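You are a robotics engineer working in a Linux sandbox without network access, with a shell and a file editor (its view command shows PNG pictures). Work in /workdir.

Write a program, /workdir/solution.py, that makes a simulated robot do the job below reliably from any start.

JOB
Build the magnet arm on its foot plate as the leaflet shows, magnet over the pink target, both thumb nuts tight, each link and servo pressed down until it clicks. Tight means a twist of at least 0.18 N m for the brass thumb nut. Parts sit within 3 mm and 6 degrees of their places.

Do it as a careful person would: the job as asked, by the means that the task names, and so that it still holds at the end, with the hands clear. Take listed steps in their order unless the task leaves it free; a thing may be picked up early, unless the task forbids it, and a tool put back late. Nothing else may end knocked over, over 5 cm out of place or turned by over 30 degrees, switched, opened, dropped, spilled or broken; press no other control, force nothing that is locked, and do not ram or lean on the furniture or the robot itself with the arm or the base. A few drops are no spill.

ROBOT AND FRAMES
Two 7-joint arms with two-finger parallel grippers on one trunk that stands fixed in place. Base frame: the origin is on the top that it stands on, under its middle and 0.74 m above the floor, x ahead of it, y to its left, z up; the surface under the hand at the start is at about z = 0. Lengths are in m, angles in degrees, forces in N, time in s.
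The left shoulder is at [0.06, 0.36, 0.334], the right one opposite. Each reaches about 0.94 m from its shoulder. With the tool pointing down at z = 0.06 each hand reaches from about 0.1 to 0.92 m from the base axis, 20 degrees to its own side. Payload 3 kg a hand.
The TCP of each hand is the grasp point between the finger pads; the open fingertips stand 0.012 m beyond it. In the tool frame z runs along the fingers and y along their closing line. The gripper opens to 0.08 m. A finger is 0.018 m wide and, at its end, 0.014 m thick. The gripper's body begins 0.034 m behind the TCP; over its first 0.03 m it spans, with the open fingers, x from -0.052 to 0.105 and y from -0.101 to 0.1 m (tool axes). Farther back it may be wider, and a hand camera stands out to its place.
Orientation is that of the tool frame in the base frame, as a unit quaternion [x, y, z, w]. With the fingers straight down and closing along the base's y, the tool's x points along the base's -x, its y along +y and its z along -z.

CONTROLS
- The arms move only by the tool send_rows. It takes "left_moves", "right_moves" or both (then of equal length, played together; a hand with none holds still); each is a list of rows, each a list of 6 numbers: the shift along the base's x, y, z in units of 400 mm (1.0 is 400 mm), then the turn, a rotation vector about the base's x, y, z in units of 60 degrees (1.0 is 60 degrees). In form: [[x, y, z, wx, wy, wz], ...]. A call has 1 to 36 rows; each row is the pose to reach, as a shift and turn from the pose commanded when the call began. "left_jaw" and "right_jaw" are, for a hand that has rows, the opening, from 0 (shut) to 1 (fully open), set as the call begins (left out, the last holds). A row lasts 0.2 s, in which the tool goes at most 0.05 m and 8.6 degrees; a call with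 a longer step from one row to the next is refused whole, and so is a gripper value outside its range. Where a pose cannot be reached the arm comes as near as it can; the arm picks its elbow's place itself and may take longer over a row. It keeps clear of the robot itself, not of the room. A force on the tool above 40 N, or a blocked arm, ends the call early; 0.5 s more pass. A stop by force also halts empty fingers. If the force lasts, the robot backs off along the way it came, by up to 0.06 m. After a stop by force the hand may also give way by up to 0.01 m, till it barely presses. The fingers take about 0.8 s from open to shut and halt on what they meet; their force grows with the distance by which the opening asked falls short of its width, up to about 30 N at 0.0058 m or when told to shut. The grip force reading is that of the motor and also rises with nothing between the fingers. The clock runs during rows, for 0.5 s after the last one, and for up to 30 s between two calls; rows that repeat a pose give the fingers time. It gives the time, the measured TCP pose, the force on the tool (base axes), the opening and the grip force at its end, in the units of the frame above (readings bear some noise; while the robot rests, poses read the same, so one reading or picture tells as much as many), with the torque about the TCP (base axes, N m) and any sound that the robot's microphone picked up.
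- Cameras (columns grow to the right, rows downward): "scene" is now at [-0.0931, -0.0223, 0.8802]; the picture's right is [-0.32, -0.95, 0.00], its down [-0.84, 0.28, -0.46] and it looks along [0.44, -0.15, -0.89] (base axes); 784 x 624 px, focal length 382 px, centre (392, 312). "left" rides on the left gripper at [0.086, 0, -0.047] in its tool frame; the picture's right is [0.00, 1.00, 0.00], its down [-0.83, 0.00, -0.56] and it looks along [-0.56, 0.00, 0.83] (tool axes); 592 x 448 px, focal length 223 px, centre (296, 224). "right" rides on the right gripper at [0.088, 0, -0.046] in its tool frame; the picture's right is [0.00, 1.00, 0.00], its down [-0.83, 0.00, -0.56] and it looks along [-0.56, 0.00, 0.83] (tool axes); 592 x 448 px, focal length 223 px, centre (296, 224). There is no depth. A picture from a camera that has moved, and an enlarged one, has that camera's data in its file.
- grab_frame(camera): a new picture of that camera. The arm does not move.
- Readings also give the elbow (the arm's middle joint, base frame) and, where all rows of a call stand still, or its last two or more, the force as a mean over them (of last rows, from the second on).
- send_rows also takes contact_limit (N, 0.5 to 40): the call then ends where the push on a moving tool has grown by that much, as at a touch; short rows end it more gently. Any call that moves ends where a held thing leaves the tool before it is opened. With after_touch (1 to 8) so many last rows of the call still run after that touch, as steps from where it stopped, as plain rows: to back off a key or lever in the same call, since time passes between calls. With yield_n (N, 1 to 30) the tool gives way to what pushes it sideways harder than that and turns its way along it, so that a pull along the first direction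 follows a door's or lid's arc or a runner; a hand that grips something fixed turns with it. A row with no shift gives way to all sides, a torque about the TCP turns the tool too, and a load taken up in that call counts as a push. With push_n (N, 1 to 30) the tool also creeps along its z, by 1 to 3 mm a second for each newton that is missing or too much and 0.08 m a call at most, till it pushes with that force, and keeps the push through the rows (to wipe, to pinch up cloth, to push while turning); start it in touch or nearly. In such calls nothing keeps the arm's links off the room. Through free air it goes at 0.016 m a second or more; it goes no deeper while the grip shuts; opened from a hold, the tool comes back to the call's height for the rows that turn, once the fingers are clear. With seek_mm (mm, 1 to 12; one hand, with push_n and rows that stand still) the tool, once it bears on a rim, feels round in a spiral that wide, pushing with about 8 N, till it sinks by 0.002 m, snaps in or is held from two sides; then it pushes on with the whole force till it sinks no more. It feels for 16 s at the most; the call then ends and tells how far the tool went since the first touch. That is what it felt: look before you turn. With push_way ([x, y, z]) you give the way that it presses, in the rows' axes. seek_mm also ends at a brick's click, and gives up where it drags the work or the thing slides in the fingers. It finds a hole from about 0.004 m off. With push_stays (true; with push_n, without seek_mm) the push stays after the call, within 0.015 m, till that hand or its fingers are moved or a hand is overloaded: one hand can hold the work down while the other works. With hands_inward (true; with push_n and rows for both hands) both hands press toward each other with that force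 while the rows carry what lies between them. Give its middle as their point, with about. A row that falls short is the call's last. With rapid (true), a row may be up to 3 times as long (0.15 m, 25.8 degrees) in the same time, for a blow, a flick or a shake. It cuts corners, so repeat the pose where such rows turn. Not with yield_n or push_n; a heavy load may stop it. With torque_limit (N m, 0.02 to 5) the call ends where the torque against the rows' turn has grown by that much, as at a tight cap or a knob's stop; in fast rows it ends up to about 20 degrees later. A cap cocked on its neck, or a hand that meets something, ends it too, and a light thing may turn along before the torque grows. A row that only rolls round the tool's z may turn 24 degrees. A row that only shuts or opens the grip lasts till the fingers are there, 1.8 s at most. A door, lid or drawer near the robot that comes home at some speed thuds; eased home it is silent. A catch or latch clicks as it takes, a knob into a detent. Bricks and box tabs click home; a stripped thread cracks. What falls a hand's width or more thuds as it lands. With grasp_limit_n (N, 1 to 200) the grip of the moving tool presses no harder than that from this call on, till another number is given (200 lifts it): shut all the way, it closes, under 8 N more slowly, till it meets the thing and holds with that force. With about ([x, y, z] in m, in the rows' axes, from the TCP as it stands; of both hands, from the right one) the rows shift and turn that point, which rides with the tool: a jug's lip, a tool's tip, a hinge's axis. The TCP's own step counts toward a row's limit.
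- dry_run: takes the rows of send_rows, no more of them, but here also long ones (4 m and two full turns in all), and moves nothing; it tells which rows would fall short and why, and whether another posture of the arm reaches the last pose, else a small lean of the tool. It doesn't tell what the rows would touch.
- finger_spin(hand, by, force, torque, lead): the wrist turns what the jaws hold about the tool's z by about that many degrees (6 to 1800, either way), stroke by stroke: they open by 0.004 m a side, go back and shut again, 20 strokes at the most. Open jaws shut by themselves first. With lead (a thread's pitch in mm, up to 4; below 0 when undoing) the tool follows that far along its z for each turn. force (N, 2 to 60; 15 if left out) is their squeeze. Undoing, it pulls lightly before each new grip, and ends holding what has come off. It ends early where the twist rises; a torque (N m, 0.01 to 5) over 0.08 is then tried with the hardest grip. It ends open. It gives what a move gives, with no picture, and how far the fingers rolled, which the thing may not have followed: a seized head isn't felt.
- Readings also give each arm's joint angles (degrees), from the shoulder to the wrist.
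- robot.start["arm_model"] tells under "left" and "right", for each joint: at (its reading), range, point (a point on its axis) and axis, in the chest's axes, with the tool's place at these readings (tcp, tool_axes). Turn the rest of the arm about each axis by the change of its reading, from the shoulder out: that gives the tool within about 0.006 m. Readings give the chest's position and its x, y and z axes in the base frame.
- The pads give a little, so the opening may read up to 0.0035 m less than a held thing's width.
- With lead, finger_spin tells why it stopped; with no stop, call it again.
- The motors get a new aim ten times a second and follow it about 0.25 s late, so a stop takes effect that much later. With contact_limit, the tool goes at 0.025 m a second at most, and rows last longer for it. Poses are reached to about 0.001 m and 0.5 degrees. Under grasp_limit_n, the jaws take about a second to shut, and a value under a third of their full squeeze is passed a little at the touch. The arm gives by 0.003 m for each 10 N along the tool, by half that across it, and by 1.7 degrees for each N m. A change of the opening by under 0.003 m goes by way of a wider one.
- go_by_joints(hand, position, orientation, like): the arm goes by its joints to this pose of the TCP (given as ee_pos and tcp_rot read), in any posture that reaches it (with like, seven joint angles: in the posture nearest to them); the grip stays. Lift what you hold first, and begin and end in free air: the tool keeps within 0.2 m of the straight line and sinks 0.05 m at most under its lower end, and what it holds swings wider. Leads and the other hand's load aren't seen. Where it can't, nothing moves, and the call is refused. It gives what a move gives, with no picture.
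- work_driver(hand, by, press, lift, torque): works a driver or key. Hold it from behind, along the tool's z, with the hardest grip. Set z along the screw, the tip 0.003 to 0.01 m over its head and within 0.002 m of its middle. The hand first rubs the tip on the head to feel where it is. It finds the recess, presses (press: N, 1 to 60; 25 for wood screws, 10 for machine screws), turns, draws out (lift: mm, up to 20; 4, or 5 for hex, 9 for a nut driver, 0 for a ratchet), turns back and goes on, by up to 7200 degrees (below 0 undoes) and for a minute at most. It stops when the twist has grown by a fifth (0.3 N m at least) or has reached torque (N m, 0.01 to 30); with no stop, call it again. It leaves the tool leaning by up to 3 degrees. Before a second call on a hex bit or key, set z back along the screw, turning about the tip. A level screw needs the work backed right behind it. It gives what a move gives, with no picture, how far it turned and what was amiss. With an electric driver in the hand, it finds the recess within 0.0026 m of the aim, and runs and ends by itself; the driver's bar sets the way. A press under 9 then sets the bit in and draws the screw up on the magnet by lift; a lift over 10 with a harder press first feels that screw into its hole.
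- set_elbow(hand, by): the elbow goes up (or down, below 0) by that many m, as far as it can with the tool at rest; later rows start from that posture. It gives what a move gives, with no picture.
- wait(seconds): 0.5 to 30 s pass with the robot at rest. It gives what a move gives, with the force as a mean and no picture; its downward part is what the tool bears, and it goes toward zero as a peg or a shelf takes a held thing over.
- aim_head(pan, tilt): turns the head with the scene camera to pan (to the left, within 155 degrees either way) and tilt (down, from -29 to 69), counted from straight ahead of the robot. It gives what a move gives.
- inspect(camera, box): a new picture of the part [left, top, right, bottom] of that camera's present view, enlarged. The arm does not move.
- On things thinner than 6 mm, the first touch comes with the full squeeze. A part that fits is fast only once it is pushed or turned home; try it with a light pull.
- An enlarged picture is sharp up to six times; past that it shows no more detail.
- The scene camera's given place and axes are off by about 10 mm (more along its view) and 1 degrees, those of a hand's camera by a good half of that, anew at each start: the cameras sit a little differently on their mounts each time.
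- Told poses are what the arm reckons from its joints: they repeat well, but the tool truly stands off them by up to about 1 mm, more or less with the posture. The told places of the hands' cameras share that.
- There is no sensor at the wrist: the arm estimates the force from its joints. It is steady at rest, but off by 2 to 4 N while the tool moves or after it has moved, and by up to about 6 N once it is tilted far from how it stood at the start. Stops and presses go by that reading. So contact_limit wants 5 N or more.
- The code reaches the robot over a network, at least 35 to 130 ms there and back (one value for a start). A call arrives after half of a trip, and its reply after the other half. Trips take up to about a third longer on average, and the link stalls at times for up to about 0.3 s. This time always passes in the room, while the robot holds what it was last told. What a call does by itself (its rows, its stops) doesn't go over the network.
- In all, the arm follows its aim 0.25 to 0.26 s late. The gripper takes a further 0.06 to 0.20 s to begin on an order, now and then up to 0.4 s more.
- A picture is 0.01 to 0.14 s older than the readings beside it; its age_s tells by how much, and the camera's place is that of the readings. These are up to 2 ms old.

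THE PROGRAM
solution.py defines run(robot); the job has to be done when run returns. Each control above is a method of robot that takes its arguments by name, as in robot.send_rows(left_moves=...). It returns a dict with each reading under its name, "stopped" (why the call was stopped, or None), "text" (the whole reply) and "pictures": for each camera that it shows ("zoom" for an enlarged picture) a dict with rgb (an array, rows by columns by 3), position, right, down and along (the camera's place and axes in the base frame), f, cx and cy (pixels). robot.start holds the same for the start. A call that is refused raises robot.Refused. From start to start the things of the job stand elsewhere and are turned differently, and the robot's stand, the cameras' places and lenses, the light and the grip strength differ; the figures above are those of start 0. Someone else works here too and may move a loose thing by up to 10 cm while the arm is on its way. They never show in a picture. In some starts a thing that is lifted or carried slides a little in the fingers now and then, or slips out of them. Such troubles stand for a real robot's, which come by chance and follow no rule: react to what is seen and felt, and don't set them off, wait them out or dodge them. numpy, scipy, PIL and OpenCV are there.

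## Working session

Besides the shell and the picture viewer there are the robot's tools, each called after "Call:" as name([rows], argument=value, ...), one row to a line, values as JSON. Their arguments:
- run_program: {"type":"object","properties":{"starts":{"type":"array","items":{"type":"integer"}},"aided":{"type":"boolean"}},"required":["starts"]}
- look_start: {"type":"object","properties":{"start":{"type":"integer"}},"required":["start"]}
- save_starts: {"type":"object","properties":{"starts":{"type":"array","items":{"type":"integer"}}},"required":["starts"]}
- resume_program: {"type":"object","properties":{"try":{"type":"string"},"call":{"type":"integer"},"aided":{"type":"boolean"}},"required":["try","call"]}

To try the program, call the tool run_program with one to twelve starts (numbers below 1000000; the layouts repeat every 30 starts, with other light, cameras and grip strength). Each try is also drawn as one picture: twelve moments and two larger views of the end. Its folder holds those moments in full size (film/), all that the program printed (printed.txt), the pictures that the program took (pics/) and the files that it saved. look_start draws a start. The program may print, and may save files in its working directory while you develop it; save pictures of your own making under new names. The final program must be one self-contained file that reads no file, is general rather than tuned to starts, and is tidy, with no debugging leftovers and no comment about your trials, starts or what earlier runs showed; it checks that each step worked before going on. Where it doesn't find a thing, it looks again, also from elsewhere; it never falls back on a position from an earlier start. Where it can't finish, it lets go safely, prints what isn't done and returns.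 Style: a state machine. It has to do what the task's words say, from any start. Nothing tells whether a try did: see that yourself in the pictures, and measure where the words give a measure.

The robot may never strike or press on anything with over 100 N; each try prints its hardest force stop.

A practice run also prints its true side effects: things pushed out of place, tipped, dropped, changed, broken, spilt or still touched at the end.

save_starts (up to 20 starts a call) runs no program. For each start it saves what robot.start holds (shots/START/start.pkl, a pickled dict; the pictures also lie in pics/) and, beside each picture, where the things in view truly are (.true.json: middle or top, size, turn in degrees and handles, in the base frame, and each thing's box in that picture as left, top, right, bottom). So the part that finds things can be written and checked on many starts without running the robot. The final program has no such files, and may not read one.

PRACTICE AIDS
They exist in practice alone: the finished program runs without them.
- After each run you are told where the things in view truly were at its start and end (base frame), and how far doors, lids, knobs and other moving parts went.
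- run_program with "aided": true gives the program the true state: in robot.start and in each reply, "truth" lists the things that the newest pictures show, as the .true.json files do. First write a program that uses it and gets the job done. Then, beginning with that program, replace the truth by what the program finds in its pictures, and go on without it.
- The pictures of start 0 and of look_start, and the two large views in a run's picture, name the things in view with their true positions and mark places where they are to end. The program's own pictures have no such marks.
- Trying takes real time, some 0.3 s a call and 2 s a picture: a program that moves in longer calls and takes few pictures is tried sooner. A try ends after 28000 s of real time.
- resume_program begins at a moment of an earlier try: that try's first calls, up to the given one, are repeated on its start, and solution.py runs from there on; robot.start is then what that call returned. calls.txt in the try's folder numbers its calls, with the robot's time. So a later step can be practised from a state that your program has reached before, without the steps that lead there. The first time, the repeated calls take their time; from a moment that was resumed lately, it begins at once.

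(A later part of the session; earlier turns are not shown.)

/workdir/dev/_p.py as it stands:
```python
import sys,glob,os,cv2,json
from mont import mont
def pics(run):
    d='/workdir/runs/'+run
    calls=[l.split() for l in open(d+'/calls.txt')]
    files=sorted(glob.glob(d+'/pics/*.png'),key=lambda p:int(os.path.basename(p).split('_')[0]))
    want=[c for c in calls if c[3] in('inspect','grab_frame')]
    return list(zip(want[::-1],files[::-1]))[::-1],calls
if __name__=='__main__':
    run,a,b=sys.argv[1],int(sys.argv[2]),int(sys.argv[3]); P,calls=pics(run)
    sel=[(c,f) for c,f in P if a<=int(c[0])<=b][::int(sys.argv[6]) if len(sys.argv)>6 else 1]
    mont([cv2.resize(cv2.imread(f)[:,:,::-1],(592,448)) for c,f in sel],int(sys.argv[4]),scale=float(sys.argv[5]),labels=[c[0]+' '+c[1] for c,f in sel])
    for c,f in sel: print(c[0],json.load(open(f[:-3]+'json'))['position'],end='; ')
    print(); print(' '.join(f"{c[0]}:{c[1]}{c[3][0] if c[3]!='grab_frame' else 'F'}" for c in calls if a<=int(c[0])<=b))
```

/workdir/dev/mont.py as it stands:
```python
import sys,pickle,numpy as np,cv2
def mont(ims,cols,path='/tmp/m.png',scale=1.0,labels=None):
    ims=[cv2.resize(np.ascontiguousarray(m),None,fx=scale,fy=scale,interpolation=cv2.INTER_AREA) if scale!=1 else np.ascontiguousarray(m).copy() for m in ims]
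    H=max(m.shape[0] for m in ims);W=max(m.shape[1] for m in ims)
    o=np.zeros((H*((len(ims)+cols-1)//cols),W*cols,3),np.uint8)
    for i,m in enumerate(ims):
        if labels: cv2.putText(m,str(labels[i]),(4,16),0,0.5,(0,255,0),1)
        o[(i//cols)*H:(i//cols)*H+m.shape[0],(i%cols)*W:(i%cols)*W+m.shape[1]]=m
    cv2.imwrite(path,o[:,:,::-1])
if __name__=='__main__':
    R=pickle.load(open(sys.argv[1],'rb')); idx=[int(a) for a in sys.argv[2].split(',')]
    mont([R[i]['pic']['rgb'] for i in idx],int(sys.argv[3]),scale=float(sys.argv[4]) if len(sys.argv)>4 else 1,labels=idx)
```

Call:
run_program(starts=[272,273,274,275,276,277,278,279,280,281,282,283])

```text
start 272: the program ran to its end; ended at 1326 s after 827 calls; force stops 0; side effects: none; picture: runs/048_start272/film.png
truly, at the start (base frame, m): base servo middle [0.361, 0.178, 0.024], turned 109.0 degrees; red magnet coil middle [0.229, 0.292, 0.027], turned 76.0 degrees; steel magnet core middle [0.334, -0.369, 0.047], turned 101.0 degrees; brass thumb nut middle [0.263, 0.046, 0.008], turned 85.0 degrees; brass thumb nut middle [0.166, 0.04, 0.008], turned -12.0 degrees; grey turntable middle [0.33, 0.287, 0.011], turned 115.0 degrees; shoulder servo middle [0.239, 0.219, 0.026], turned -46.0 degrees; red link middle [0.249, -0.02, 0.055], turned 25.0 degrees; elbow servo middle [0.19, -0.303, 0.021], turned -114.0 degrees; yellow link middle [0.434, -0.079, 0.018], turned -82.0 degrees; blue magnet bracket middle [0.305, -0.211, 0.006], turned -8.0 degrees; magnet arm leaflet middle [0.61, -0.048, 0.133], turned -91.0 degrees; drilled wood block middle [0.334, -0.369, 0.025], turned -79.0 degrees
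truly, at the end (base frame, m): base servo middle [0.354, 0.031, 0.037], turned 90.0 degrees; red magnet coil middle [0.355, -0.107, 0.227], turned 46.0 degrees; steel magnet core middle [0.355, -0.107, 0.222], turned -150.0 degrees; brass thumb nut middle [0.354, -0.013, 0.057], turned 136.0 degrees; brass thumb nut middle [0.354, 0.073, 0.057], turned -143.0 degrees; grey turntable middle [0.354, 0.031, 0.064], turned 90.0 degrees; shoulder servo middle [0.354, 0.031, 0.088], turned 90.0 degrees; red link middle [0.354, 0.031, 0.143], turned 90.0 degrees; elbow servo middle [0.354, 0.03, 0.207], turned -90.0 degrees; yellow link middle [0.354, -0.011, 0.225], turned -90.0 degrees; blue magnet bracket middle [0.354, -0.087, 0.237], turned -90.0 degrees
  100 s  the right hand seats the base servo from (0.363, 0.178)
  146 s  the right hand seats the brass thumb nut from (0.166, 0.040)
  307 s  the left hand moves the red link from (0.249, -0.020)
  345 s  the right hand seats the brass thumb nut from (0.264, 0.045)
  513 s  the right hand seats the grey turntable from (0.332, 0.287)
  544 s  heard: snap
  548 s  the right hand seats the shoulder servo from (0.240, 0.219)
  578 s  heard: snap
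  580 s  the left hand seats the red link from (0.180, -0.030)
  622 s  heard: snap
  625 s  the left hand seats the elbow servo from (0.189, -0.304)
  660 s  heard: snap
  663 s  the right hand moves the yellow link from (0.434, -0.080)
  697 s  heard: thud
  697 s  trouble in ALIGN: the yellow link slipped out of the right hand
  701 s  the left hand seats the yellow link from (0.191, -0.036)
  756 s  heard: snap
  759 s  the right hand seats the blue magnet bracket from (0.305, -0.212)
  783 s  heard: thud
  783 s  trouble in ALIGN: the blue magnet bracket slipped out of the right hand
  787 s  the left hand moves the blue magnet bracket from (0.349, -0.085)
  818 s  trouble in APPROACH: something on the table has been moved
  835 s  the right hand seats the blue magnet bracket from (0.264, -0.027)
  887 s  trouble in PRESS: the blue magnet bracket does not click
  905 s  the left hand moves the blue magnet bracket from (0.265, -0.027)
  976 s  the left hand moves the blue magnet bracket from (0.361, 0.230)
 1010 s  trouble in SET_DOWN: the blue magnet bracket slipped out of the left hand
 1015 s  the right hand seats the blue magnet bracket from (0.339, 0.312)
 1081 s  trouble in PRESS: the blue magnet bracket does not click
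 1102 s  the left hand moves the blue magnet bracket from (0.360, 0.229)
 1152 s  the right hand moves the blue magnet bracket from (0.360, 0.330)
 1193 s  the right hand seats the blue magnet bracket from (0.177, 0.106)
 1231 s  heard: snap
 1233 s  the right hand seats the red magnet coil from (0.231, 0.293)
 1272 s  the left hand seats the steel magnet core from (0.332, -0.371)
 1283 s  the left hand seats the steel magnet core from (0.334, -0.367)
 1287 s  the left hand seats the steel magnet core from (0.334, -0.366)
The magnet arm is built.

start 273: the program ran to its end; ended at 1054 s after 691 calls; force stops 0; side effects: none; picture: runs/048_start273/film.png
truly, at the start (base frame, m): base servo middle [0.433, 0.021, 0.024], turned -102.0 degrees; red magnet coil middle [0.355, 0.286, 0.027], turned -167.0 degrees; steel magnet core middle [0.181, -0.16, 0.047], turned 102.0 degrees; brass thumb nut middle [0.245, 0.124, 0.008], turned -5.0 degrees; brass thumb nut middle [0.272, -0.016, 0.008], turned 23.0 degrees; grey turntable middle [0.265, -0.156, 0.011], turned -70.0 degrees; shoulder servo middle [0.178, 0.069, 0.026], turned 122.0 degrees; red link middle [0.29, -0.311, 0.055], turned -151.0 degrees; elbow servo middle [0.347, -0.196, 0.021], turned -21.0 degrees; yellow link middle [0.123, 0.174, 0.018], turned 11.0 degrees; blue magnet bracket middle [0.438, -0.288, 0.006], turned -177.0 degrees; magnet arm leaflet middle [0.587, -0.008, 0.133], turned -86.0 degrees; drilled wood block middle [0.181, -0.16, 0.025], turned -78.0 degrees; gear drive leaflet middle [0.593, 0.5, 0.133], turned -90.0 degrees
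truly, at the end (base frame, m): base servo middle [0.355, 0.08, 0.037], turned 90.0 degrees; red magnet coil middle [0.355, -0.057, 0.227], turned -163.0 degrees; steel magnet core middle [0.355, -0.057, 0.222], turned 31.0 degrees; brass thumb nut middle [0.354, 0.123, 0.057], turned 19.0 degrees; brass thumb nut middle [0.354, 0.037, 0.057], turned -133.0 degrees; grey turntable middle [0.355, 0.08, 0.064], turned -90.0 degrees; shoulder servo middle [0.355, 0.08, 0.088], turned -90.0 degrees; red link middle [0.355, 0.08, 0.143], turned -90.0 degrees; elbow servo middle [0.355, 0.08, 0.207], turned -90.0 degrees; yellow link middle [0.355, 0.039, 0.225], turned -90.0 degrees; blue magnet bracket middle [0.354, -0.038, 0.237], turned -90.0 degrees
  101 s  the left hand seats the base servo from (0.434, 0.021)
  153 s  the right hand seats the brass thumb nut from (0.245, 0.124)
  319 s  the left hand seats the brass thumb nut from (0.272, -0.017)
  514 s  the left hand seats the grey turntable from (0.265, -0.157)
  525 s  trouble in APPROACH: the grey turntable is not where it was
  529 s  the left hand seats the grey turntable from (0.238, -0.068)
  560 s  heard: snap
  562 s  the right hand seats the shoulder servo from (0.177, 0.069)
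  601 s  heard: snap
  604 s  the left hand seats the red link from (0.290, -0.312)
  644 s  heard: snap
  647 s  the left hand seats the elbow servo from (0.348, -0.198)
  680 s  heard: snap
  683 s  the right hand moves the yellow link from (0.122, 0.173)
  709 s  trouble in ALIGN: the yellow link slipped out of the right hand
  714 s  the right hand seats the yellow link from (0.131, 0.155)
  758 s  heard: snap
  761 s  the right hand seats the blue magnet bracket from (0.440, -0.289)
  792 s  heard: snap
  795 s  the right hand seats the red magnet coil from (0.355, 0.287)
  816 s  heard: thud
  816 s  trouble in ALIGN: the red magnet coil slipped out of the right hand
  827 s  the left hand moves the red magnet coil from (0.327, 0.288)
  882 s  the right hand moves the red magnet coil from (0.380, 0.271)
  930 s  the right hand seats the red magnet coil from (0.340, 0.310)
  948 s  heard: thud
  948 s  trouble in ALIGN: the red magnet coil slipped out of the right hand
  959 s  the right hand seats the red magnet coil from (0.341, 0.312)
  994 s  the left hand seats the steel magnet core from (0.181, -0.161)
 1004 s  the left hand seats the steel magnet core from (0.183, -0.160)
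The magnet arm is built.

start 274: the program ran to its end; ended at 1202 s after 745 calls; force stops 0; side effects: none; picture: runs/048_start274/film.png
truly, at the start (base frame, m): base servo middle [0.201, -0.054, 0.024], turned 175.0 degrees; red magnet coil middle [0.454, -0.069, 0.027], turned 119.0 degrees; steel magnet core middle [0.357, -0.356, 0.047], turned 85.0 degrees; brass thumb nut middle [0.299, 0.337, 0.008], turned -76.0 degrees; brass thumb nut middle [0.282, 0.097, 0.008], turned -160.0 degrees; grey turntable middle [0.179, 0.068, 0.011], turned -21.0 degrees; shoulder servo middle [0.435, 0.145, 0.026], turned -92.0 degrees; red link middle [0.431, -0.279, 0.055], turned -5.0 degrees; elbow servo middle [0.239, -0.451, 0.021], turned 147.0 degrees; yellow link middle [0.21, -0.136, 0.018], turned 18.0 degrees; blue magnet bracket middle [0.342, -0.226, 0.006], turned -57.0 degrees; drilled wood block middle [0.357, -0.356, 0.025], turned -95.0 degrees; magnet arm leaflet middle [0.602, -0.051, 0.133], turned -92.0 degrees
truly, at the end (base frame, m): base servo middle [0.354, 0.03, 0.037], turned -90.0 degrees; red magnet coil middle [0.355, -0.108, 0.227], turned 28.0 degrees; steel magnet core middle [0.355, -0.108, 0.222], turned -150.0 degrees; brass thumb nut middle [0.354, -0.013, 0.057], turned -168.0 degrees; brass thumb nut middle [0.354, 0.073, 0.057], turned 77.0 degrees; grey turntable middle [0.354, 0.03, 0.064], turned 90.0 degrees; shoulder servo middle [0.354, 0.03, 0.088], turned -90.0 degrees; red link middle [0.354, 0.029, 0.143], turned 90.0 degrees; elbow servo middle [0.354, 0.029, 0.207], turned 90.0 degrees; yellow link middle [0.355, -0.012, 0.225], turned -90.0 degrees; blue magnet bracket middle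 [0.355, -0.089, 0.237], turned -90.0 degrees
  100 s  the left hand seats the base servo from (0.201, -0.054)
  148 s  the right hand seats the brass thumb nut from (0.282, 0.097)
  327 s  the right hand seats the brass thumb nut from (0.300, 0.337)
  484 s  the right hand seats the grey turntable from (0.179, 0.068)
  514 s  heard: snap
  516 s  the left hand seats the shoulder servo from (0.436, 0.145)
  554 s  heard: snap
  557 s  the left hand seats the red link from (0.431, -0.280)
  591 s  heard: snap
  594 s  the left hand seats the elbow servo from (0.238, -0.451)
  641 s  trouble in RELEASE: the elbow servo does not sit in its seat
  767 s  the left hand seats the elbow servo from (0.355, 0.025)
  776 s  trouble in APPROACH: something on the table has been moved
  931 s  the left hand moves the elbow servo from (0.364, 0.028)
  978 s  the right hand seats the elbow servo from (0.360, 0.290)
 1022 s  heard: snap
 1024 s  the left hand seats the yellow link from (0.209, -0.137)
 1063 s  heard: snap
 1065 s  the left hand seats the blue magnet bracket from (0.342, -0.228)
 1075 s  trouble in APPROACH: there is no room to grasp the blue magnet bracket
 1080 s  the right hand seats the blue magnet bracket from (0.342, -0.226)
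 1114 s  heard: snap
 1116 s  the left hand seats the red magnet coil from (0.456, -0.070)
 1156 s  the left hand seats the steel magnet core from (0.357, -0.357)
 1161 s  the left hand seats the steel magnet core from (0.356, -0.355)
 1167 s  the left hand seats the steel magnet core from (0.357, -0.354)
The magnet arm is built.

start 275: the program ran to its end; ended at 841 s after 579 calls; force stops 0; side effects: none; picture: runs/048_start275/film.png
truly, at the start (base frame, m): base servo middle [0.25, 0.196, 0.024], turned 179.0 degrees; red magnet coil middle [0.071, 0.207, 0.027], turned 175.0 degrees; steel magnet core middle [0.338, -0.409, 0.047], turned 96.0 degrees; brass thumb nut middle [0.393, 0.115, 0.008], turned -30.0 degrees; brass thumb nut middle [0.155, 0.052, 0.008], turned -72.0 degrees; grey turntable middle [0.359, 0.032, 0.011], turned 141.0 degrees; shoulder servo middle [0.274, 0.056, 0.026], turned 138.0 degrees; red link middle [0.399, -0.302, 0.055], turned 129.0 degrees; elbow servo middle [0.471, -0.078, 0.021], turned 90.0 degrees; yellow link middle [0.155, -0.183, 0.018], turned -29.0 degrees; blue magnet bracket middle [0.468, -0.507, 0.006], turned -122.0 degrees; magnet arm leaflet middle [0.609, -0.092, 0.133], turned -89.0 degrees; drilled wood block middle [0.338, -0.409, 0.025], turned -84.0 degrees; gear drive leaflet middle [0.593, 0.35, 0.133], turned -90.0 degrees
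truly, at the end (base frame, m): base servo middle [0.354, -0.069, 0.037], turned -90.0 degrees; red magnet coil middle [0.354, -0.207, 0.227], turned -4.0 degrees; steel magnet core middle [0.354, -0.207, 0.222], turned 90.0 degrees; brass thumb nut middle [0.354, -0.027, 0.057], turned -8.0 degrees; brass thumb nut middle [0.354, -0.113, 0.057], turned 158.0 degrees; grey turntable middle [0.354, -0.069, 0.064], turned 90.0 degrees; shoulder servo middle [0.354, -0.069, 0.088], turned 90.0 degrees; red link middle [0.354, -0.07, 0.143], turned 90.0 degrees; elbow servo middle [0.354, -0.07, 0.207], turned 90.0 degrees; yellow link middle [0.354, -0.111, 0.225], turned -90.0 degrees; blue magnet bracket middle [0.355, -0.188, 0.237], turned -89.0 degrees
   99 s  the left hand moves the elbow servo from (0.473, -0.078)
  134 s  the right hand seats the base servo from (0.250, 0.197)
  187 s  the right hand seats the brass thumb nut from (0.393, 0.116)
  316 s  the right hand seats the brass thumb nut from (0.155, 0.052)
  472 s  the right hand moves the shoulder servo from (0.274, 0.056)
  500 s  the right hand seats the grey turntable from (0.359, 0.033)
  536 s  heard: snap
  538 s  the right hand seats the shoulder servo from (0.180, 0.030)
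  564 s  heard: snap
  568 s  the left hand seats the red link from (0.401, -0.303)
  608 s  heard: snap
  611 s  the right hand seats the elbow servo from (0.402, 0.230)
  643 s  heard: snap
  646 s  the left hand moves the yellow link from (0.155, -0.183)
  686 s  the left hand seats the yellow link from (0.181, -0.090)
  719 s  heard: snap
  722 s  the right hand seats the blue magnet bracket from (0.471, -0.508)
  755 s  heard: snap
  758 s  the right hand seats the red magnet coil from (0.071, 0.208)
  799 s  the right hand seats the steel magnet core from (0.340, -0.409)
The magnet arm is built.

start 276: the program ran to its end; ended at 888 s after 635 calls; force stops 0; side effects: none; picture: runs/048_start276/film.png
truly, at the start (base frame, m): base servo middle [0.234, -0.031, 0.024], turned 173.0 degrees; red magnet coil middle [0.201, 0.211, 0.027], turned 178.0 degrees; steel magnet core middle [0.352, -0.286, 0.047], turned 89.0 degrees; brass thumb nut middle [0.454, 0.079, 0.008], turned -87.0 degrees; brass thumb nut middle [0.259, -0.19, 0.008], turned -114.0 degrees; grey turntable middle [0.354, 0.164, 0.011], turned 27.0 degrees; shoulder servo middle [0.405, 0.268, 0.026], turned -132.0 degrees; red link middle [0.201, -0.43, 0.055], turned 77.0 degrees; elbow servo middle [0.279, -0.299, 0.021], turned -135.0 degrees; yellow link middle [0.452, -0.075, 0.018], turned 101.0 degrees; blue magnet bracket middle [0.082, -0.201, 0.006], turned -49.0 degrees; magnet arm leaflet middle [0.605, -0.004, 0.133], turned -88.0 degrees; drilled wood block middle [0.352, -0.286, 0.025], turned -91.0 degrees
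truly, at the end (base frame, m): base servo middle [0.354, 0.03, 0.036], turned -90.0 degrees; red magnet coil middle [0.354, -0.107, 0.227], turned 176.0 degrees; steel magnet core middle [0.354, -0.107, 0.222], turned 149.0 degrees; brass thumb nut middle [0.354, -0.013, 0.057], turned 113.0 degrees; brass thumb nut middle [0.354, 0.073, 0.057], turned -66.0 degrees; grey turntable middle [0.354, 0.03, 0.064], turned -90.0 degrees; shoulder servo middle [0.354, 0.03, 0.088], turned -90.0 degrees; red link middle [0.354, 0.03, 0.143], turned 90.0 degrees; elbow servo middle [0.354, 0.029, 0.207], turned 90.0 degrees; yellow link middle [0.354, -0.012, 0.225], turned -90.0 degrees; blue magnet bracket middle [0.354, -0.088, 0.237], turned -91.0 degrees
   94 s  the left hand seats the base servo from (0.234, -0.032)
  143 s  the left hand seats the brass thumb nut from (0.259, -0.191)
  286 s  the left hand seats the brass thumb nut from (0.454, 0.078)
  433 s  the right hand seats the grey turntable from (0.354, 0.163)
  471 s  heard: snap
  474 s  the right hand seats the shoulder servo from (0.406, 0.268)
  492 s  trouble in ALIGN: the shoulder servo slipped out of the right hand
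  497 s  the left hand seats the shoulder servo from (0.408, 0.264)
  551 s  heard: snap
  554 s  the right hand seats the red link from (0.202, -0.430)
  604 s  heard: snap
  606 s  the left hand seats the elbow servo from (0.278, -0.301)
  644 s  heard: snap
  648 s  the right hand moves the yellow link from (0.452, -0.077)
  685 s  the right hand seats the yellow link from (0.480, -0.390)
  716 s  heard: snap
  719 s  the left hand seats the blue magnet bracket from (0.081, -0.202)
  755 s  heard: snap
  757 s  the right hand seats the red magnet coil from (0.202, 0.212)
  770 s  trouble in APPROACH: the right hand cannot get to the red magnet coil this way
  773 s  the right hand seats the red magnet coil from (0.202, 0.210)
  785 s  trouble in GRASP: the fingers met something over the red magnet coil
  787 s  the right hand seats the red magnet coil from (0.201, 0.211)
  831 s  the left hand seats the steel magnet core from (0.351, -0.288)
  841 s  trouble in APPROACH: the steel magnet core is not where it was
  846 s  the right hand seats the steel magnet core from (0.360, -0.262)
The magnet arm is built.

start 277: the program ran to its end; ended at 787 s after 583 calls; force stops 0; side effects: none; picture: runs/048_start277/film.png
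truly, at the start (base frame, m): base servo middle [0.451, 0.029, 0.024], turned -107.0 degrees; red magnet coil middle [0.308, 0.234, 0.027], turned -18.0 degrees; steel magnet core middle [0.385, -0.294, 0.047], turned 106.0 degrees; brass thumb nut middle [0.248, 0.196, 0.008], turned 152.0 degrees; brass thumb nut middle [0.314, -0.186, 0.008], turned -153.0 degrees; grey turntable middle [0.223, 0.076, 0.011], turned -136.0 degrees; shoulder servo middle [0.127, 0.031, 0.026], turned 23.0 degrees; red link middle [0.444, -0.198, 0.055], turned 82.0 degrees; elbow servo middle [0.463, -0.087, 0.021], turned 112.0 degrees; yellow link middle [0.166, -0.065, 0.018], turned -15.0 degrees; blue magnet bracket middle [0.168, -0.143, 0.006], turned -154.0 degrees; magnet arm leaflet middle [0.609, -0.008, 0.133], turned -87.0 degrees; drilled wood block middle [0.385, -0.294, 0.025], turned -74.0 degrees
truly, at the end (base frame, m): base servo middle [0.354, 0.029, 0.037], turned -90.0 degrees; red magnet coil middle [0.353, -0.108, 0.227], turned 43.0 degrees; steel magnet core middle [0.353, -0.108, 0.222], turned 90.0 degrees; brass thumb nut middle [0.354, 0.073, 0.057], turned 175.0 degrees; brass thumb nut middle [0.354, -0.013, 0.057], turned -99.0 degrees; grey turntable middle [0.354, 0.029, 0.064], turned 90.0 degrees; shoulder servo middle [0.354, 0.029, 0.088], turned -90.0 degrees; red link middle [0.354, 0.029, 0.143], turned 90.0 degrees; elbow servo middle [0.354, 0.029, 0.207], turned -90.0 degrees; yellow link middle [0.354, -0.012, 0.225], turned -90.0 degrees; blue magnet bracket middle [0.354, -0.089, 0.237], turned -90.0 degrees
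   94 s  the left hand seats the base servo from (0.451, 0.029)
  140 s  the right hand seats the brass thumb nut from (0.248, 0.197)
  289 s  the left hand seats the brass thumb nut from (0.314, -0.186)
  468 s  the right hand seats the grey turntable from (0.222, 0.076)
  507 s  heard: snap
  510 s  the right hand seats the shoulder servo from (0.126, 0.031)
  539 s  heard: snap
  541 s  the left hand seats the red link from (0.444, -0.198)
  576 s  heard: snap
  579 s  the right hand seats the elbow servo from (0.463, -0.087)
  612 s  heard: snap
  615 s  the left hand seats the yellow link from (0.165, -0.065)
  655 s  heard: snap
  658 s  the left hand seats the blue magnet bracket from (0.168, -0.143)
  697 s  heard: snap
  700 s  the right hand seats the red magnet coil from (0.308, 0.235)
  742 s  the left hand seats the steel magnet core from (0.385, -0.295)
  752 s  the left hand seats the steel magnet core from (0.383, -0.296)
The magnet arm is built.

start 278: the program ran to its end; ended at 733 s after 539 calls; force stops 0; side effects: none; picture: runs/048_start278/film.png
truly, at the start (base frame, m): base servo middle [0.162, -0.043, 0.024], turned -122.0 degrees; red magnet coil middle [0.317, 0.316, 0.027], turned -8.0 degrees; steel magnet core middle [0.213, -0.3, 0.047], turned 64.0 degrees; brass thumb nut middle [0.228, 0.131, 0.008], turned 146.0 degrees; brass thumb nut middle [0.228, 0.206, 0.008], turned 152.0 degrees; grey turntable middle [0.384, 0.327, 0.011], turned -65.0 degrees; shoulder servo middle [0.174, 0.051, 0.026], turned 0.0 degrees; red link middle [0.389, -0.203, 0.055], turned -173.0 degrees; elbow servo middle [0.311, -0.199, 0.021], turned -180.0 degrees; yellow link middle [0.258, -0.052, 0.018], turned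 -89.0 degrees; blue magnet bracket middle [0.448, -0.147, 0.006], turned 79.0 degrees; magnet arm leaflet middle [0.609, -0.015, 0.133], turned -90.0 degrees; gear drive leaflet middle [0.593, 0.45, 0.133], turned -90.0 degrees
truly, at the end (base frame, m): base servo middle [0.354, 0.029, 0.036], turned -90.0 degrees; red magnet coil middle [0.354, -0.109, 0.227], turned 51.0 degrees; steel magnet core middle [0.354, -0.109, 0.222], turned 30.0 degrees; brass thumb nut middle [0.354, 0.073, 0.057], turned 162.0 degrees; brass thumb nut middle [0.354, -0.013, 0.057], turned 169.0 degrees; grey turntable middle [0.354, 0.029, 0.064], turned -90.0 degrees; shoulder servo middle [0.354, 0.029, 0.088], turned 90.0 degrees; red link middle [0.354, 0.029, 0.143], turned 90.0 degrees; elbow servo middle [0.354, 0.029, 0.207], turned -90.0 degrees; yellow link middle [0.354, -0.012, 0.225], turned -90.0 degrees; blue magnet bracket middle [0.354, -0.089, 0.237], turned -91.0 degrees
   96 s  the left hand seats the base servo from (0.162, -0.043)
  140 s  the right hand seats the brass thumb nut from (0.228, 0.132)
  276 s  the right hand seats the brass thumb nut from (0.228, 0.207)
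  402 s  the left hand seats the grey turntable from (0.384, 0.328)
  440 s  heard: snap
  442 s  the right hand seats the shoulder servo from (0.174, 0.051)
  482 s  heard: snap
  485 s  the left hand seats the red link from (0.389, -0.204)
  520 s  heard: snap
  523 s  the left hand seats the elbow servo from (0.312, -0.199)
  550 s  heard: snap
  554 s  the left hand moves the yellow link from (0.258, -0.052)
  586 s  the left hand seats the yellow link from (0.381, -0.311)
  614 s  heard: snap
  616 s  the right hand seats the blue magnet bracket from (0.449, -0.147)
  653 s  heard: snap
  655 s  the right hand seats the red magnet coil from (0.318, 0.317)
  688 s  the left hand seats the steel magnet core from (0.213, -0.300)
The magnet arm is built.

start 279: the program ran to its end; ended at 852 s after 591 calls; force stops 0; side effects: none; picture: runs/048_start279/film.png
truly, at the start (base frame, m): base servo middle [0.089, -0.142, 0.024], turned -56.0 degrees; red magnet coil middle [0.223, 0.038, 0.027], turned -1.0 degrees; brass thumb nut middle [0.129, 0.029, 0.008], turned 32.0 degrees; brass thumb nut middle [0.22, -0.29, 0.008], turned -145.0 degrees; grey turntable middle [0.446, -0.129, 0.011], turned 79.0 degrees; shoulder servo middle [0.244, -0.022, 0.026], turned -9.0 degrees; red link middle [0.517, -0.517, 0.055], turned 132.0 degrees; elbow servo middle [0.294, -0.399, 0.021], turned -24.0 degrees; yellow link middle [0.216, -0.203, 0.018], turned 149.0 degrees; blue magnet bracket middle [0.359, -0.68, 0.006], turned -75.0 degrees; magnet arm leaflet middle [0.608, -0.195, 0.133], turned -92.0 degrees; drilled wood block middle [0.254, -0.483, 0.025], turned -96.0 degrees; gear drive leaflet middle [0.593, 0.25, 0.133],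 turned -90.0 degrees
truly, at the end (base frame, m): base servo middle [0.354, -0.171, 0.037], turned 90.0 degrees; red magnet coil middle [0.355, -0.309, 0.227], turned -122.0 degrees; steel magnet core middle [0.355, -0.308, 0.222], turned 90.0 degrees; brass thumb nut middle [0.354, -0.213, 0.057], turned -125.0 degrees; brass thumb nut middle [0.354, -0.127, 0.057], turned -93.0 degrees; grey turntable middle [0.354, -0.171, 0.064], turned -89.0 degrees; shoulder servo middle [0.354, -0.171, 0.088], turned 90.0 degrees; red link middle [0.354, -0.171, 0.143], turned -90.0 degrees; elbow servo middle [0.354, -0.171, 0.207], turned 90.0 degrees; yellow link middle [0.354, -0.212, 0.225], turned -90.0 degrees; blue magnet bracket middle [0.355, -0.289, 0.237], turned -89.0 degrees
   96 s  the left hand seats the base servo from (0.089, -0.142)
  149 s  the left hand seats the brass thumb nut from (0.220, -0.290)
  320 s  the right hand moves the brass thumb nut from (0.129, 0.029)
  363 s  the left hand seats the brass thumb nut from (0.361, 0.130)
  527 s  the left hand seats the grey turntable from (0.446, -0.129)
  567 s  heard: snap
  570 s  the left hand seats the shoulder servo from (0.244, -0.021)
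  598 s  heard: snap
  601 s  the right hand seats the red link from (0.517, -0.519)
  640 s  heard: snap
  643 s  the right hand seats the elbow servo from (0.293, -0.400)
  673 s  heard: snap
  676 s  the left hand seats the yellow link from (0.216, -0.203)
  718 s  heard: snap
  720 s  the right hand seats the blue magnet bracket from (0.358, -0.682)
  757 s  heard: snap
  759 s  the left hand seats the red magnet coil from (0.224, 0.039)
  802 s  the right hand seats the steel magnet core from (0.253, -0.483)
  814 s  the right hand seats the steel magnet core from (0.255, -0.483)
The magnet arm is built.

start 280: the program ran to its end; ended at 971 s after 656 calls; force stops 0; side effects: none; picture: runs/048_start280/film.png
truly, at the start (base frame, m): base servo middle [0.137, -0.049, 0.024], turned 176.0 degrees; red magnet coil middle [0.169, 0.229, 0.027], turned -14.0 degrees; steel magnet core middle [0.222, -0.272, 0.047], turned 71.0 degrees; brass thumb nut middle [0.416, 0.372, 0.008], turned 57.0 degrees; brass thumb nut middle [0.43, 0.178, 0.008], turned -167.0 degrees; grey turntable middle [0.449, -0.072, 0.011], turned -153.0 degrees; shoulder servo middle [0.258, -0.056, 0.026], turned -60.0 degrees; red link middle [0.236, 0.026, 0.055], turned 41.0 degrees; elbow servo middle [0.338, -0.376, 0.021], turned -176.0 degrees; yellow link middle [0.198, -0.158, 0.018], turned 14.0 degrees; blue magnet bracket middle [0.346, -0.211, 0.006], turned 116.0 degrees; magnet arm leaflet middle [0.604, 0.003, 0.133], turned -91.0 degrees; drilled wood block middle [0.222, -0.272, 0.025], turned -109.0 degrees; gear drive leaflet middle [0.593, 0.45, 0.133], turned -90.0 degrees
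truly, at the end (base frame, m): base servo middle [0.355, 0.03, 0.037], turned -90.0 degrees; red magnet coil middle [0.355, -0.107, 0.227], turned -75.0 degrees; steel magnet core middle [0.355, -0.107, 0.222], turned 30.0 degrees; brass thumb nut middle [0.354, 0.073, 0.057], turned -104.0 degrees; brass thumb nut middle [0.354, -0.013, 0.057], turned 96.0 degrees; grey turntable middle [0.355, 0.03, 0.064], turned -90.0 degrees; shoulder servo middle [0.355, 0.03, 0.088], turned -90.0 degrees; red link middle [0.355, 0.03, 0.143], turned -90.0 degrees; elbow servo middle [0.355, 0.03, 0.207], turned -90.0 degrees; yellow link middle [0.355, -0.012, 0.225], turned -90.0 degrees; blue magnet bracket middle [0.355, -0.088, 0.237], turned -90.0 degrees
   95 s  the left hand moves the base servo from (0.136, -0.048)
  126 s  trouble in APPROACH: the base servo is not where it was
  130 s  the left hand tugs the base servo from (0.048, -0.092)
  169 s  the left hand seats the base servo from (0.099, -0.071)
  223 s  the right hand moves the red link from (0.235, 0.026)
  256 s  the left hand seats the brass thumb nut from (0.430, 0.178)
  282 s  heard: thud
  282 s  trouble in ALIGN: the brass thumb nut slipped out of the left hand
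  286 s  the left hand seats the brass thumb nut from (0.416, 0.373)
  445 s  the left hand seats the brass thumb nut from (0.398, 0.126)
  599 s  the right hand seats the grey turntable from (0.448, -0.072)
  637 s  heard: snap
  640 s  the left hand seats the shoulder servo from (0.258, -0.056)
  677 s  heard: snap
  679 s  the right hand seats the red link from (0.300, 0.210)
  714 s  heard: snap
  718 s  the left hand seats the elbow servo from (0.337, -0.377)
  754 s  heard: snap
  757 s  the left hand moves the yellow link from (0.197, -0.158)
  790 s  the right hand seats the yellow link from (0.380, -0.390)
  830 s  heard: snap
  833 s  the left hand seats the blue magnet bracket from (0.346, -0.211)
  870 s  heard: snap
  872 s  the right hand seats the red magnet coil from (0.169, 0.231)
  911 s  the left hand seats the steel magnet core from (0.221, -0.272)
  922 s  the left hand seats the steel magnet core from (0.221, -0.272)
The magnet arm is built.

start 281: the program ran to its end; ended at 801 s after 576 calls; force stops 0; side effects: none; picture: runs/048_start281/film.png
truly, at the start (base frame, m): base servo middle [0.152, 0.03, 0.024], turned 3.0 degrees; red magnet coil middle [0.31, 0.026, 0.027], turned 52.0 degrees; steel magnet core middle [0.328, -0.52, 0.047], turned 74.0 degrees; brass thumb nut middle [0.309, -0.039, 0.008], turned -55.0 degrees; brass thumb nut middle [0.26, -0.217, 0.008], turned 119.0 degrees; grey turntable middle [0.186, -0.142, 0.011], turned -17.0 degrees; shoulder servo middle [0.08, 0.124, 0.026], turned -121.0 degrees; red link middle [0.465, -0.59, 0.055], turned -76.0 degrees; elbow servo middle [0.432, -0.295, 0.021], turned -146.0 degrees; yellow link middle [0.254, -0.423, 0.018], turned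 20.0 degrees; blue magnet bracket middle [0.395, -0.424, 0.006], turned -103.0 degrees; magnet arm leaflet middle [0.595, -0.221, 0.133], turned -97.0 degrees; drilled wood block middle [0.328, -0.52, 0.025], turned -106.0 degrees; gear drive leaflet middle [0.593, 0.25, 0.133], turned -90.0 degrees
truly, at the end (base frame, m): base servo middle [0.354, -0.17, 0.037], turned -90.0 degrees; red magnet coil middle [0.354, -0.307, 0.227], turned -67.0 degrees; steel magnet core middle [0.354, -0.307, 0.222], turned 90.0 degrees; brass thumb nut middle [0.354, -0.213, 0.057], turned -58.0 degrees; brass thumb nut middle [0.354, -0.127, 0.057], turned -38.0 degrees; grey turntable middle [0.354, -0.17, 0.064], turned -90.0 degrees; shoulder servo middle [0.354, -0.17, 0.088], turned -90.0 degrees; red link middle [0.354, -0.17, 0.143], turned 90.0 degrees; elbow servo middle [0.354, -0.17, 0.207], turned 90.0 degrees; yellow link middle [0.354, -0.211, 0.225], turned -90.0 degrees; blue magnet bracket middle [0.354, -0.288, 0.237], turned -89.0 degrees
   93 s  the right hand seats the base servo from (0.152, 0.030)
  132 s  the left hand seats the brass thumb nut from (0.259, -0.217)
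  286 s  the left hand seats the brass thumb nut from (0.309, -0.039)
  430 s  the left hand seats the grey turntable from (0.186, -0.142)
  465 s  heard: snap
  468 s  the right hand seats the shoulder servo from (0.079, 0.124)
  515 s  heard: snap
  518 s  the right hand seats the red link from (0.466, -0.592)
  554 s  heard: snap
  557 s  the right hand seats the elbow servo from (0.433, -0.296)
  588 s  heard: snap
  590 s  the right hand moves the yellow link from (0.254, -0.424)
  631 s  the right hand seats the yellow link from (0.460, -0.570)
  662 s  heard: snap
  665 s  the right hand seats the blue magnet bracket from (0.396, -0.426)
  696 s  heard: snap
  698 s  the left hand seats the red magnet coil from (0.311, 0.026)
  736 s  the right hand seats the steel magnet core from (0.327, -0.521)
  746 s  the right hand seats the steel magnet core from (0.327, -0.520)
The magnet arm is built.

start 282: the program ran to its end; ended at 825 s after 590 calls; force stops 0; side effects: none; picture: runs/048_start282/film.png
truly, at the start (base frame, m): base servo middle [0.208, -0.021, 0.024], turned -74.0 degrees; red magnet coil middle [0.306, 0.149, 0.027], turned 173.0 degrees; steel magnet core middle [0.4, -0.355, 0.047], turned 72.0 degrees; brass thumb nut middle [0.451, 0.129, 0.008], turned 35.0 degrees; brass thumb nut middle [0.233, -0.231, 0.008], turned -168.0 degrees; grey turntable middle [0.074, 0.161, 0.011], turned -53.0 degrees; shoulder servo middle [0.246, 0.22, 0.026], turned -27.0 degrees; red link middle [0.114, -0.215, 0.055], turned -102.0 degrees; elbow servo middle [0.276, -0.305, 0.021], turned 97.0 degrees; yellow link middle [0.452, -0.18, 0.018], turned -112.0 degrees; blue magnet bracket middle [0.237, -0.155, 0.006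], turned -114.0 degrees; magnet arm leaflet middle [0.609, -0.032, 0.133], turned -89.0 degrees; drilled wood block middle [0.4, -0.355, 0.025], turned -108.0 degrees
truly, at the end (base frame, m): base servo middle [0.355, 0.03, 0.036], turned -90.0 degrees; red magnet coil middle [0.354, -0.108, 0.227], turned -37.0 degrees; steel magnet core middle [0.355, -0.109, 0.222], turned -150.0 degrees; brass thumb nut middle [0.354, 0.073, 0.057], turned -130.0 degrees; brass thumb nut middle [0.354, -0.013, 0.057], turned 27.0 degrees; grey turntable middle [0.355, 0.03, 0.064], turned -90.0 degrees; shoulder servo middle [0.355, 0.03, 0.088], turned 90.0 degrees; red link middle [0.355, 0.03, 0.143], turned -90.0 degrees; elbow servo middle [0.355, 0.03, 0.207], turned -90.0 degrees; yellow link middle [0.355, -0.012, 0.225], turned -90.0 degrees; blue magnet bracket middle [0.355, -0.088, 0.237], turned -90.0 degrees
   95 s  the left hand seats the base servo from (0.207, -0.021)
  144 s  the left hand seats the brass thumb nut from (0.450, 0.128)
  284 s  the left hand seats the brass thumb nut from (0.231, -0.231)
  459 s  the right hand seats the grey turntable from (0.072, 0.161)
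  499 s  heard: snap
  502 s  the right hand seats the shoulder servo from (0.246, 0.220)
  535 s  heard: snap
  538 s  the left hand seats the red link from (0.111, -0.215)
  578 s  heard: snap
  581 s  the left hand seats the elbow servo from (0.275, -0.306)
  617 s  heard: snap
  620 s  the left hand moves the yellow link from (0.450, -0.181)
  651 s  the right hand seats the yellow link from (0.179, 0.030)
  690 s  heard: snap
  692 s  the left hand seats the blue magnet bracket from (0.236, -0.155)
  729 s  heard: snap
  732 s  the right hand seats the red magnet coil from (0.307, 0.149)
  778 s  the left hand seats the steel magnet core from (0.398, -0.356)
The magnet arm is built.

start 283: the program ran to its end; ended at 801 s after 562 calls; force stops 0; side effects: none; picture: runs/048_start283/film.png
truly, at the start (base frame, m): base servo middle [0.367, 0.338, 0.024], turned -178.0 degrees; red magnet coil middle [0.309, 0.228, 0.027], turned 172.0 degrees; steel magnet core middle [0.308, -0.335, 0.047], turned 93.0 degrees; brass thumb nut middle [0.383, 0.27, 0.008], turned 84.0 degrees; brass thumb nut middle [0.259, 0.187, 0.008], turned -49.0 degrees; grey turntable middle [0.342, 0.477, 0.011], turned -118.0 degrees; shoulder servo middle [0.263, 0.306, 0.026], turned -12.0 degrees; red link middle [0.331, -0.268, 0.055], turned -71.0 degrees; elbow servo middle [0.226, -0.043, 0.021], turned 85.0 degrees; yellow link middle [0.032, 0.187, 0.018], turned 17.0 degrees; blue magnet bracket middle [0.418, -0.166, 0.006], turned -174.0 degrees; magnet arm leaflet middle [0.588, -0.058, 0.133], turned -86.0 degrees; gear drive leaflet middle [0.593, 0.5, 0.133], turned -90.0 degrees; red thumb nut middle [0.224, 0.491, 0.081], turned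 -90.0 degrees; blue bridge middle [0.224, 0.51, 0.052], turned -90.0 degrees
truly, at the end (base frame, m): base servo middle [0.354, 0.081, 0.037], turned -90.0 degrees; red magnet coil middle [0.355, -0.056, 0.227], turned 81.0 degrees; steel magnet core middle [0.355, -0.056, 0.222], turned -30.0 degrees; brass thumb nut middle [0.354, 0.123, 0.057], turned 111.0 degrees; brass thumb nut middle [0.354, 0.037, 0.057], turned -20.0 degrees; grey turntable middle [0.354, 0.081, 0.064], turned -90.0 degrees; shoulder servo middle [0.354, 0.081, 0.088], turned 90.0 degrees; red link middle [0.354, 0.081, 0.143], turned -90.0 degrees; elbow servo middle [0.354, 0.08, 0.207], turned -90.0 degrees; yellow link middle [0.354, 0.039, 0.225], turned -90.0 degrees; blue magnet bracket middle [0.355, -0.037, 0.237], turned -90.0 degrees
   98 s  the right hand seats the base servo from (0.368, 0.338)
  145 s  the right hand seats the brass thumb nut from (0.383, 0.271)
  296 s  the right hand seats the brass thumb nut from (0.259, 0.187)
  438 s  the left hand seats the grey turntable from (0.343, 0.478)
  480 s  heard: snap
  482 s  the right hand seats the shoulder servo from (0.263, 0.308)
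  519 s  heard: snap
  523 s  the left hand seats the red link from (0.329, -0.269)
  564 s  heard: snap
  567 s  the left hand seats the elbow servo from (0.226, -0.043)
  599 s  heard: snap
  602 s  the right hand moves the yellow link from (0.031, 0.188)
  636 s  the left hand seats the yellow link from (0.180, 0.030)
  677 s  heard: snap
  680 s  the right hand seats the blue magnet bracket from (0.417, -0.167)
  714 s  heard: snap
  717 s  the left hand seats the red magnet coil from (0.310, 0.229)
  764 s  the left hand seats the steel magnet core from (0.306, -0.336)
The magnet arm is built.
```

```bash
cd /workdir; ls runs/048_start272/film | tr '\n' ' '; python - <<'EOF'
import cv2,glob,numpy as np,os
tiles=[]
for s in range(272,284):
    f=sorted(glob.glob(f'runs/048_start{s}/pics/*.png'),key=lambda p:int(os.path.basename(p).split('_')[0]))
    a=cv2.resize(cv2.imread(f[-1]),(420,335)); cv2.putText(a,str(s),(5,22),0,.7,(0,255,0),2); tiles.append(a)
cv2.imwrite('/tmp/ends.png',np.vstack([np.hstack(tiles[i:i+4]) for i in (0,4,8)]))
EOF
cd dev; export OMP_NUM_THREADS=1 OPENBLAS_NUM_THREADS=1; awk '$2>620 && $2<1030' ../runs/048_start274/calls.txt | sed -n '1p;$p'; a=$(awk '$2>620 {print $1; exit}' ../runs/048_start274/calls.txt); python -B _p.py 048_start274 $a $((a+24)) 4 0.7; cp /tmp/m.png /tmp/m274.png
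```

```text
00_0s.png 01_50s.png 02_81s.png 03_142s.png 04_201s.png 05_314s.png 06_435s.png 07_633s.png 08_749s.png 09_946s.png 10_1114s.png 11_1326s.png 427 620.6 s send_rows
605 1028.8 s go_by_joints
429 [0.3673, 0.0328, 0.3373]; 443 [0.374, 0.0323, 0.3655]; 447 [0.3738, 0.0328, 0.4757]; 448 [0.374, 0.0327, 0.4756]; 449 [0.374, 0.0327, 0.4755]; 451 [-0.0885, -0.0, 0.8811]; 
427:620.6s 428:622.1s 429:622.2i 430:623.1s 431:623.9s 432:624.6s 433:625.4s 434:626.1s 435:627.9s 436:629.9s 437:631.8s 438:633.8s 439:635.7s 440:637.0s 441:639.3s 442:640.7s 443:640.7i 444:641.6s 445:643.5s 446:645.0s 447:645.0F 448:645.3i 449:650.0i 450:658.3g 451:658.6i
```

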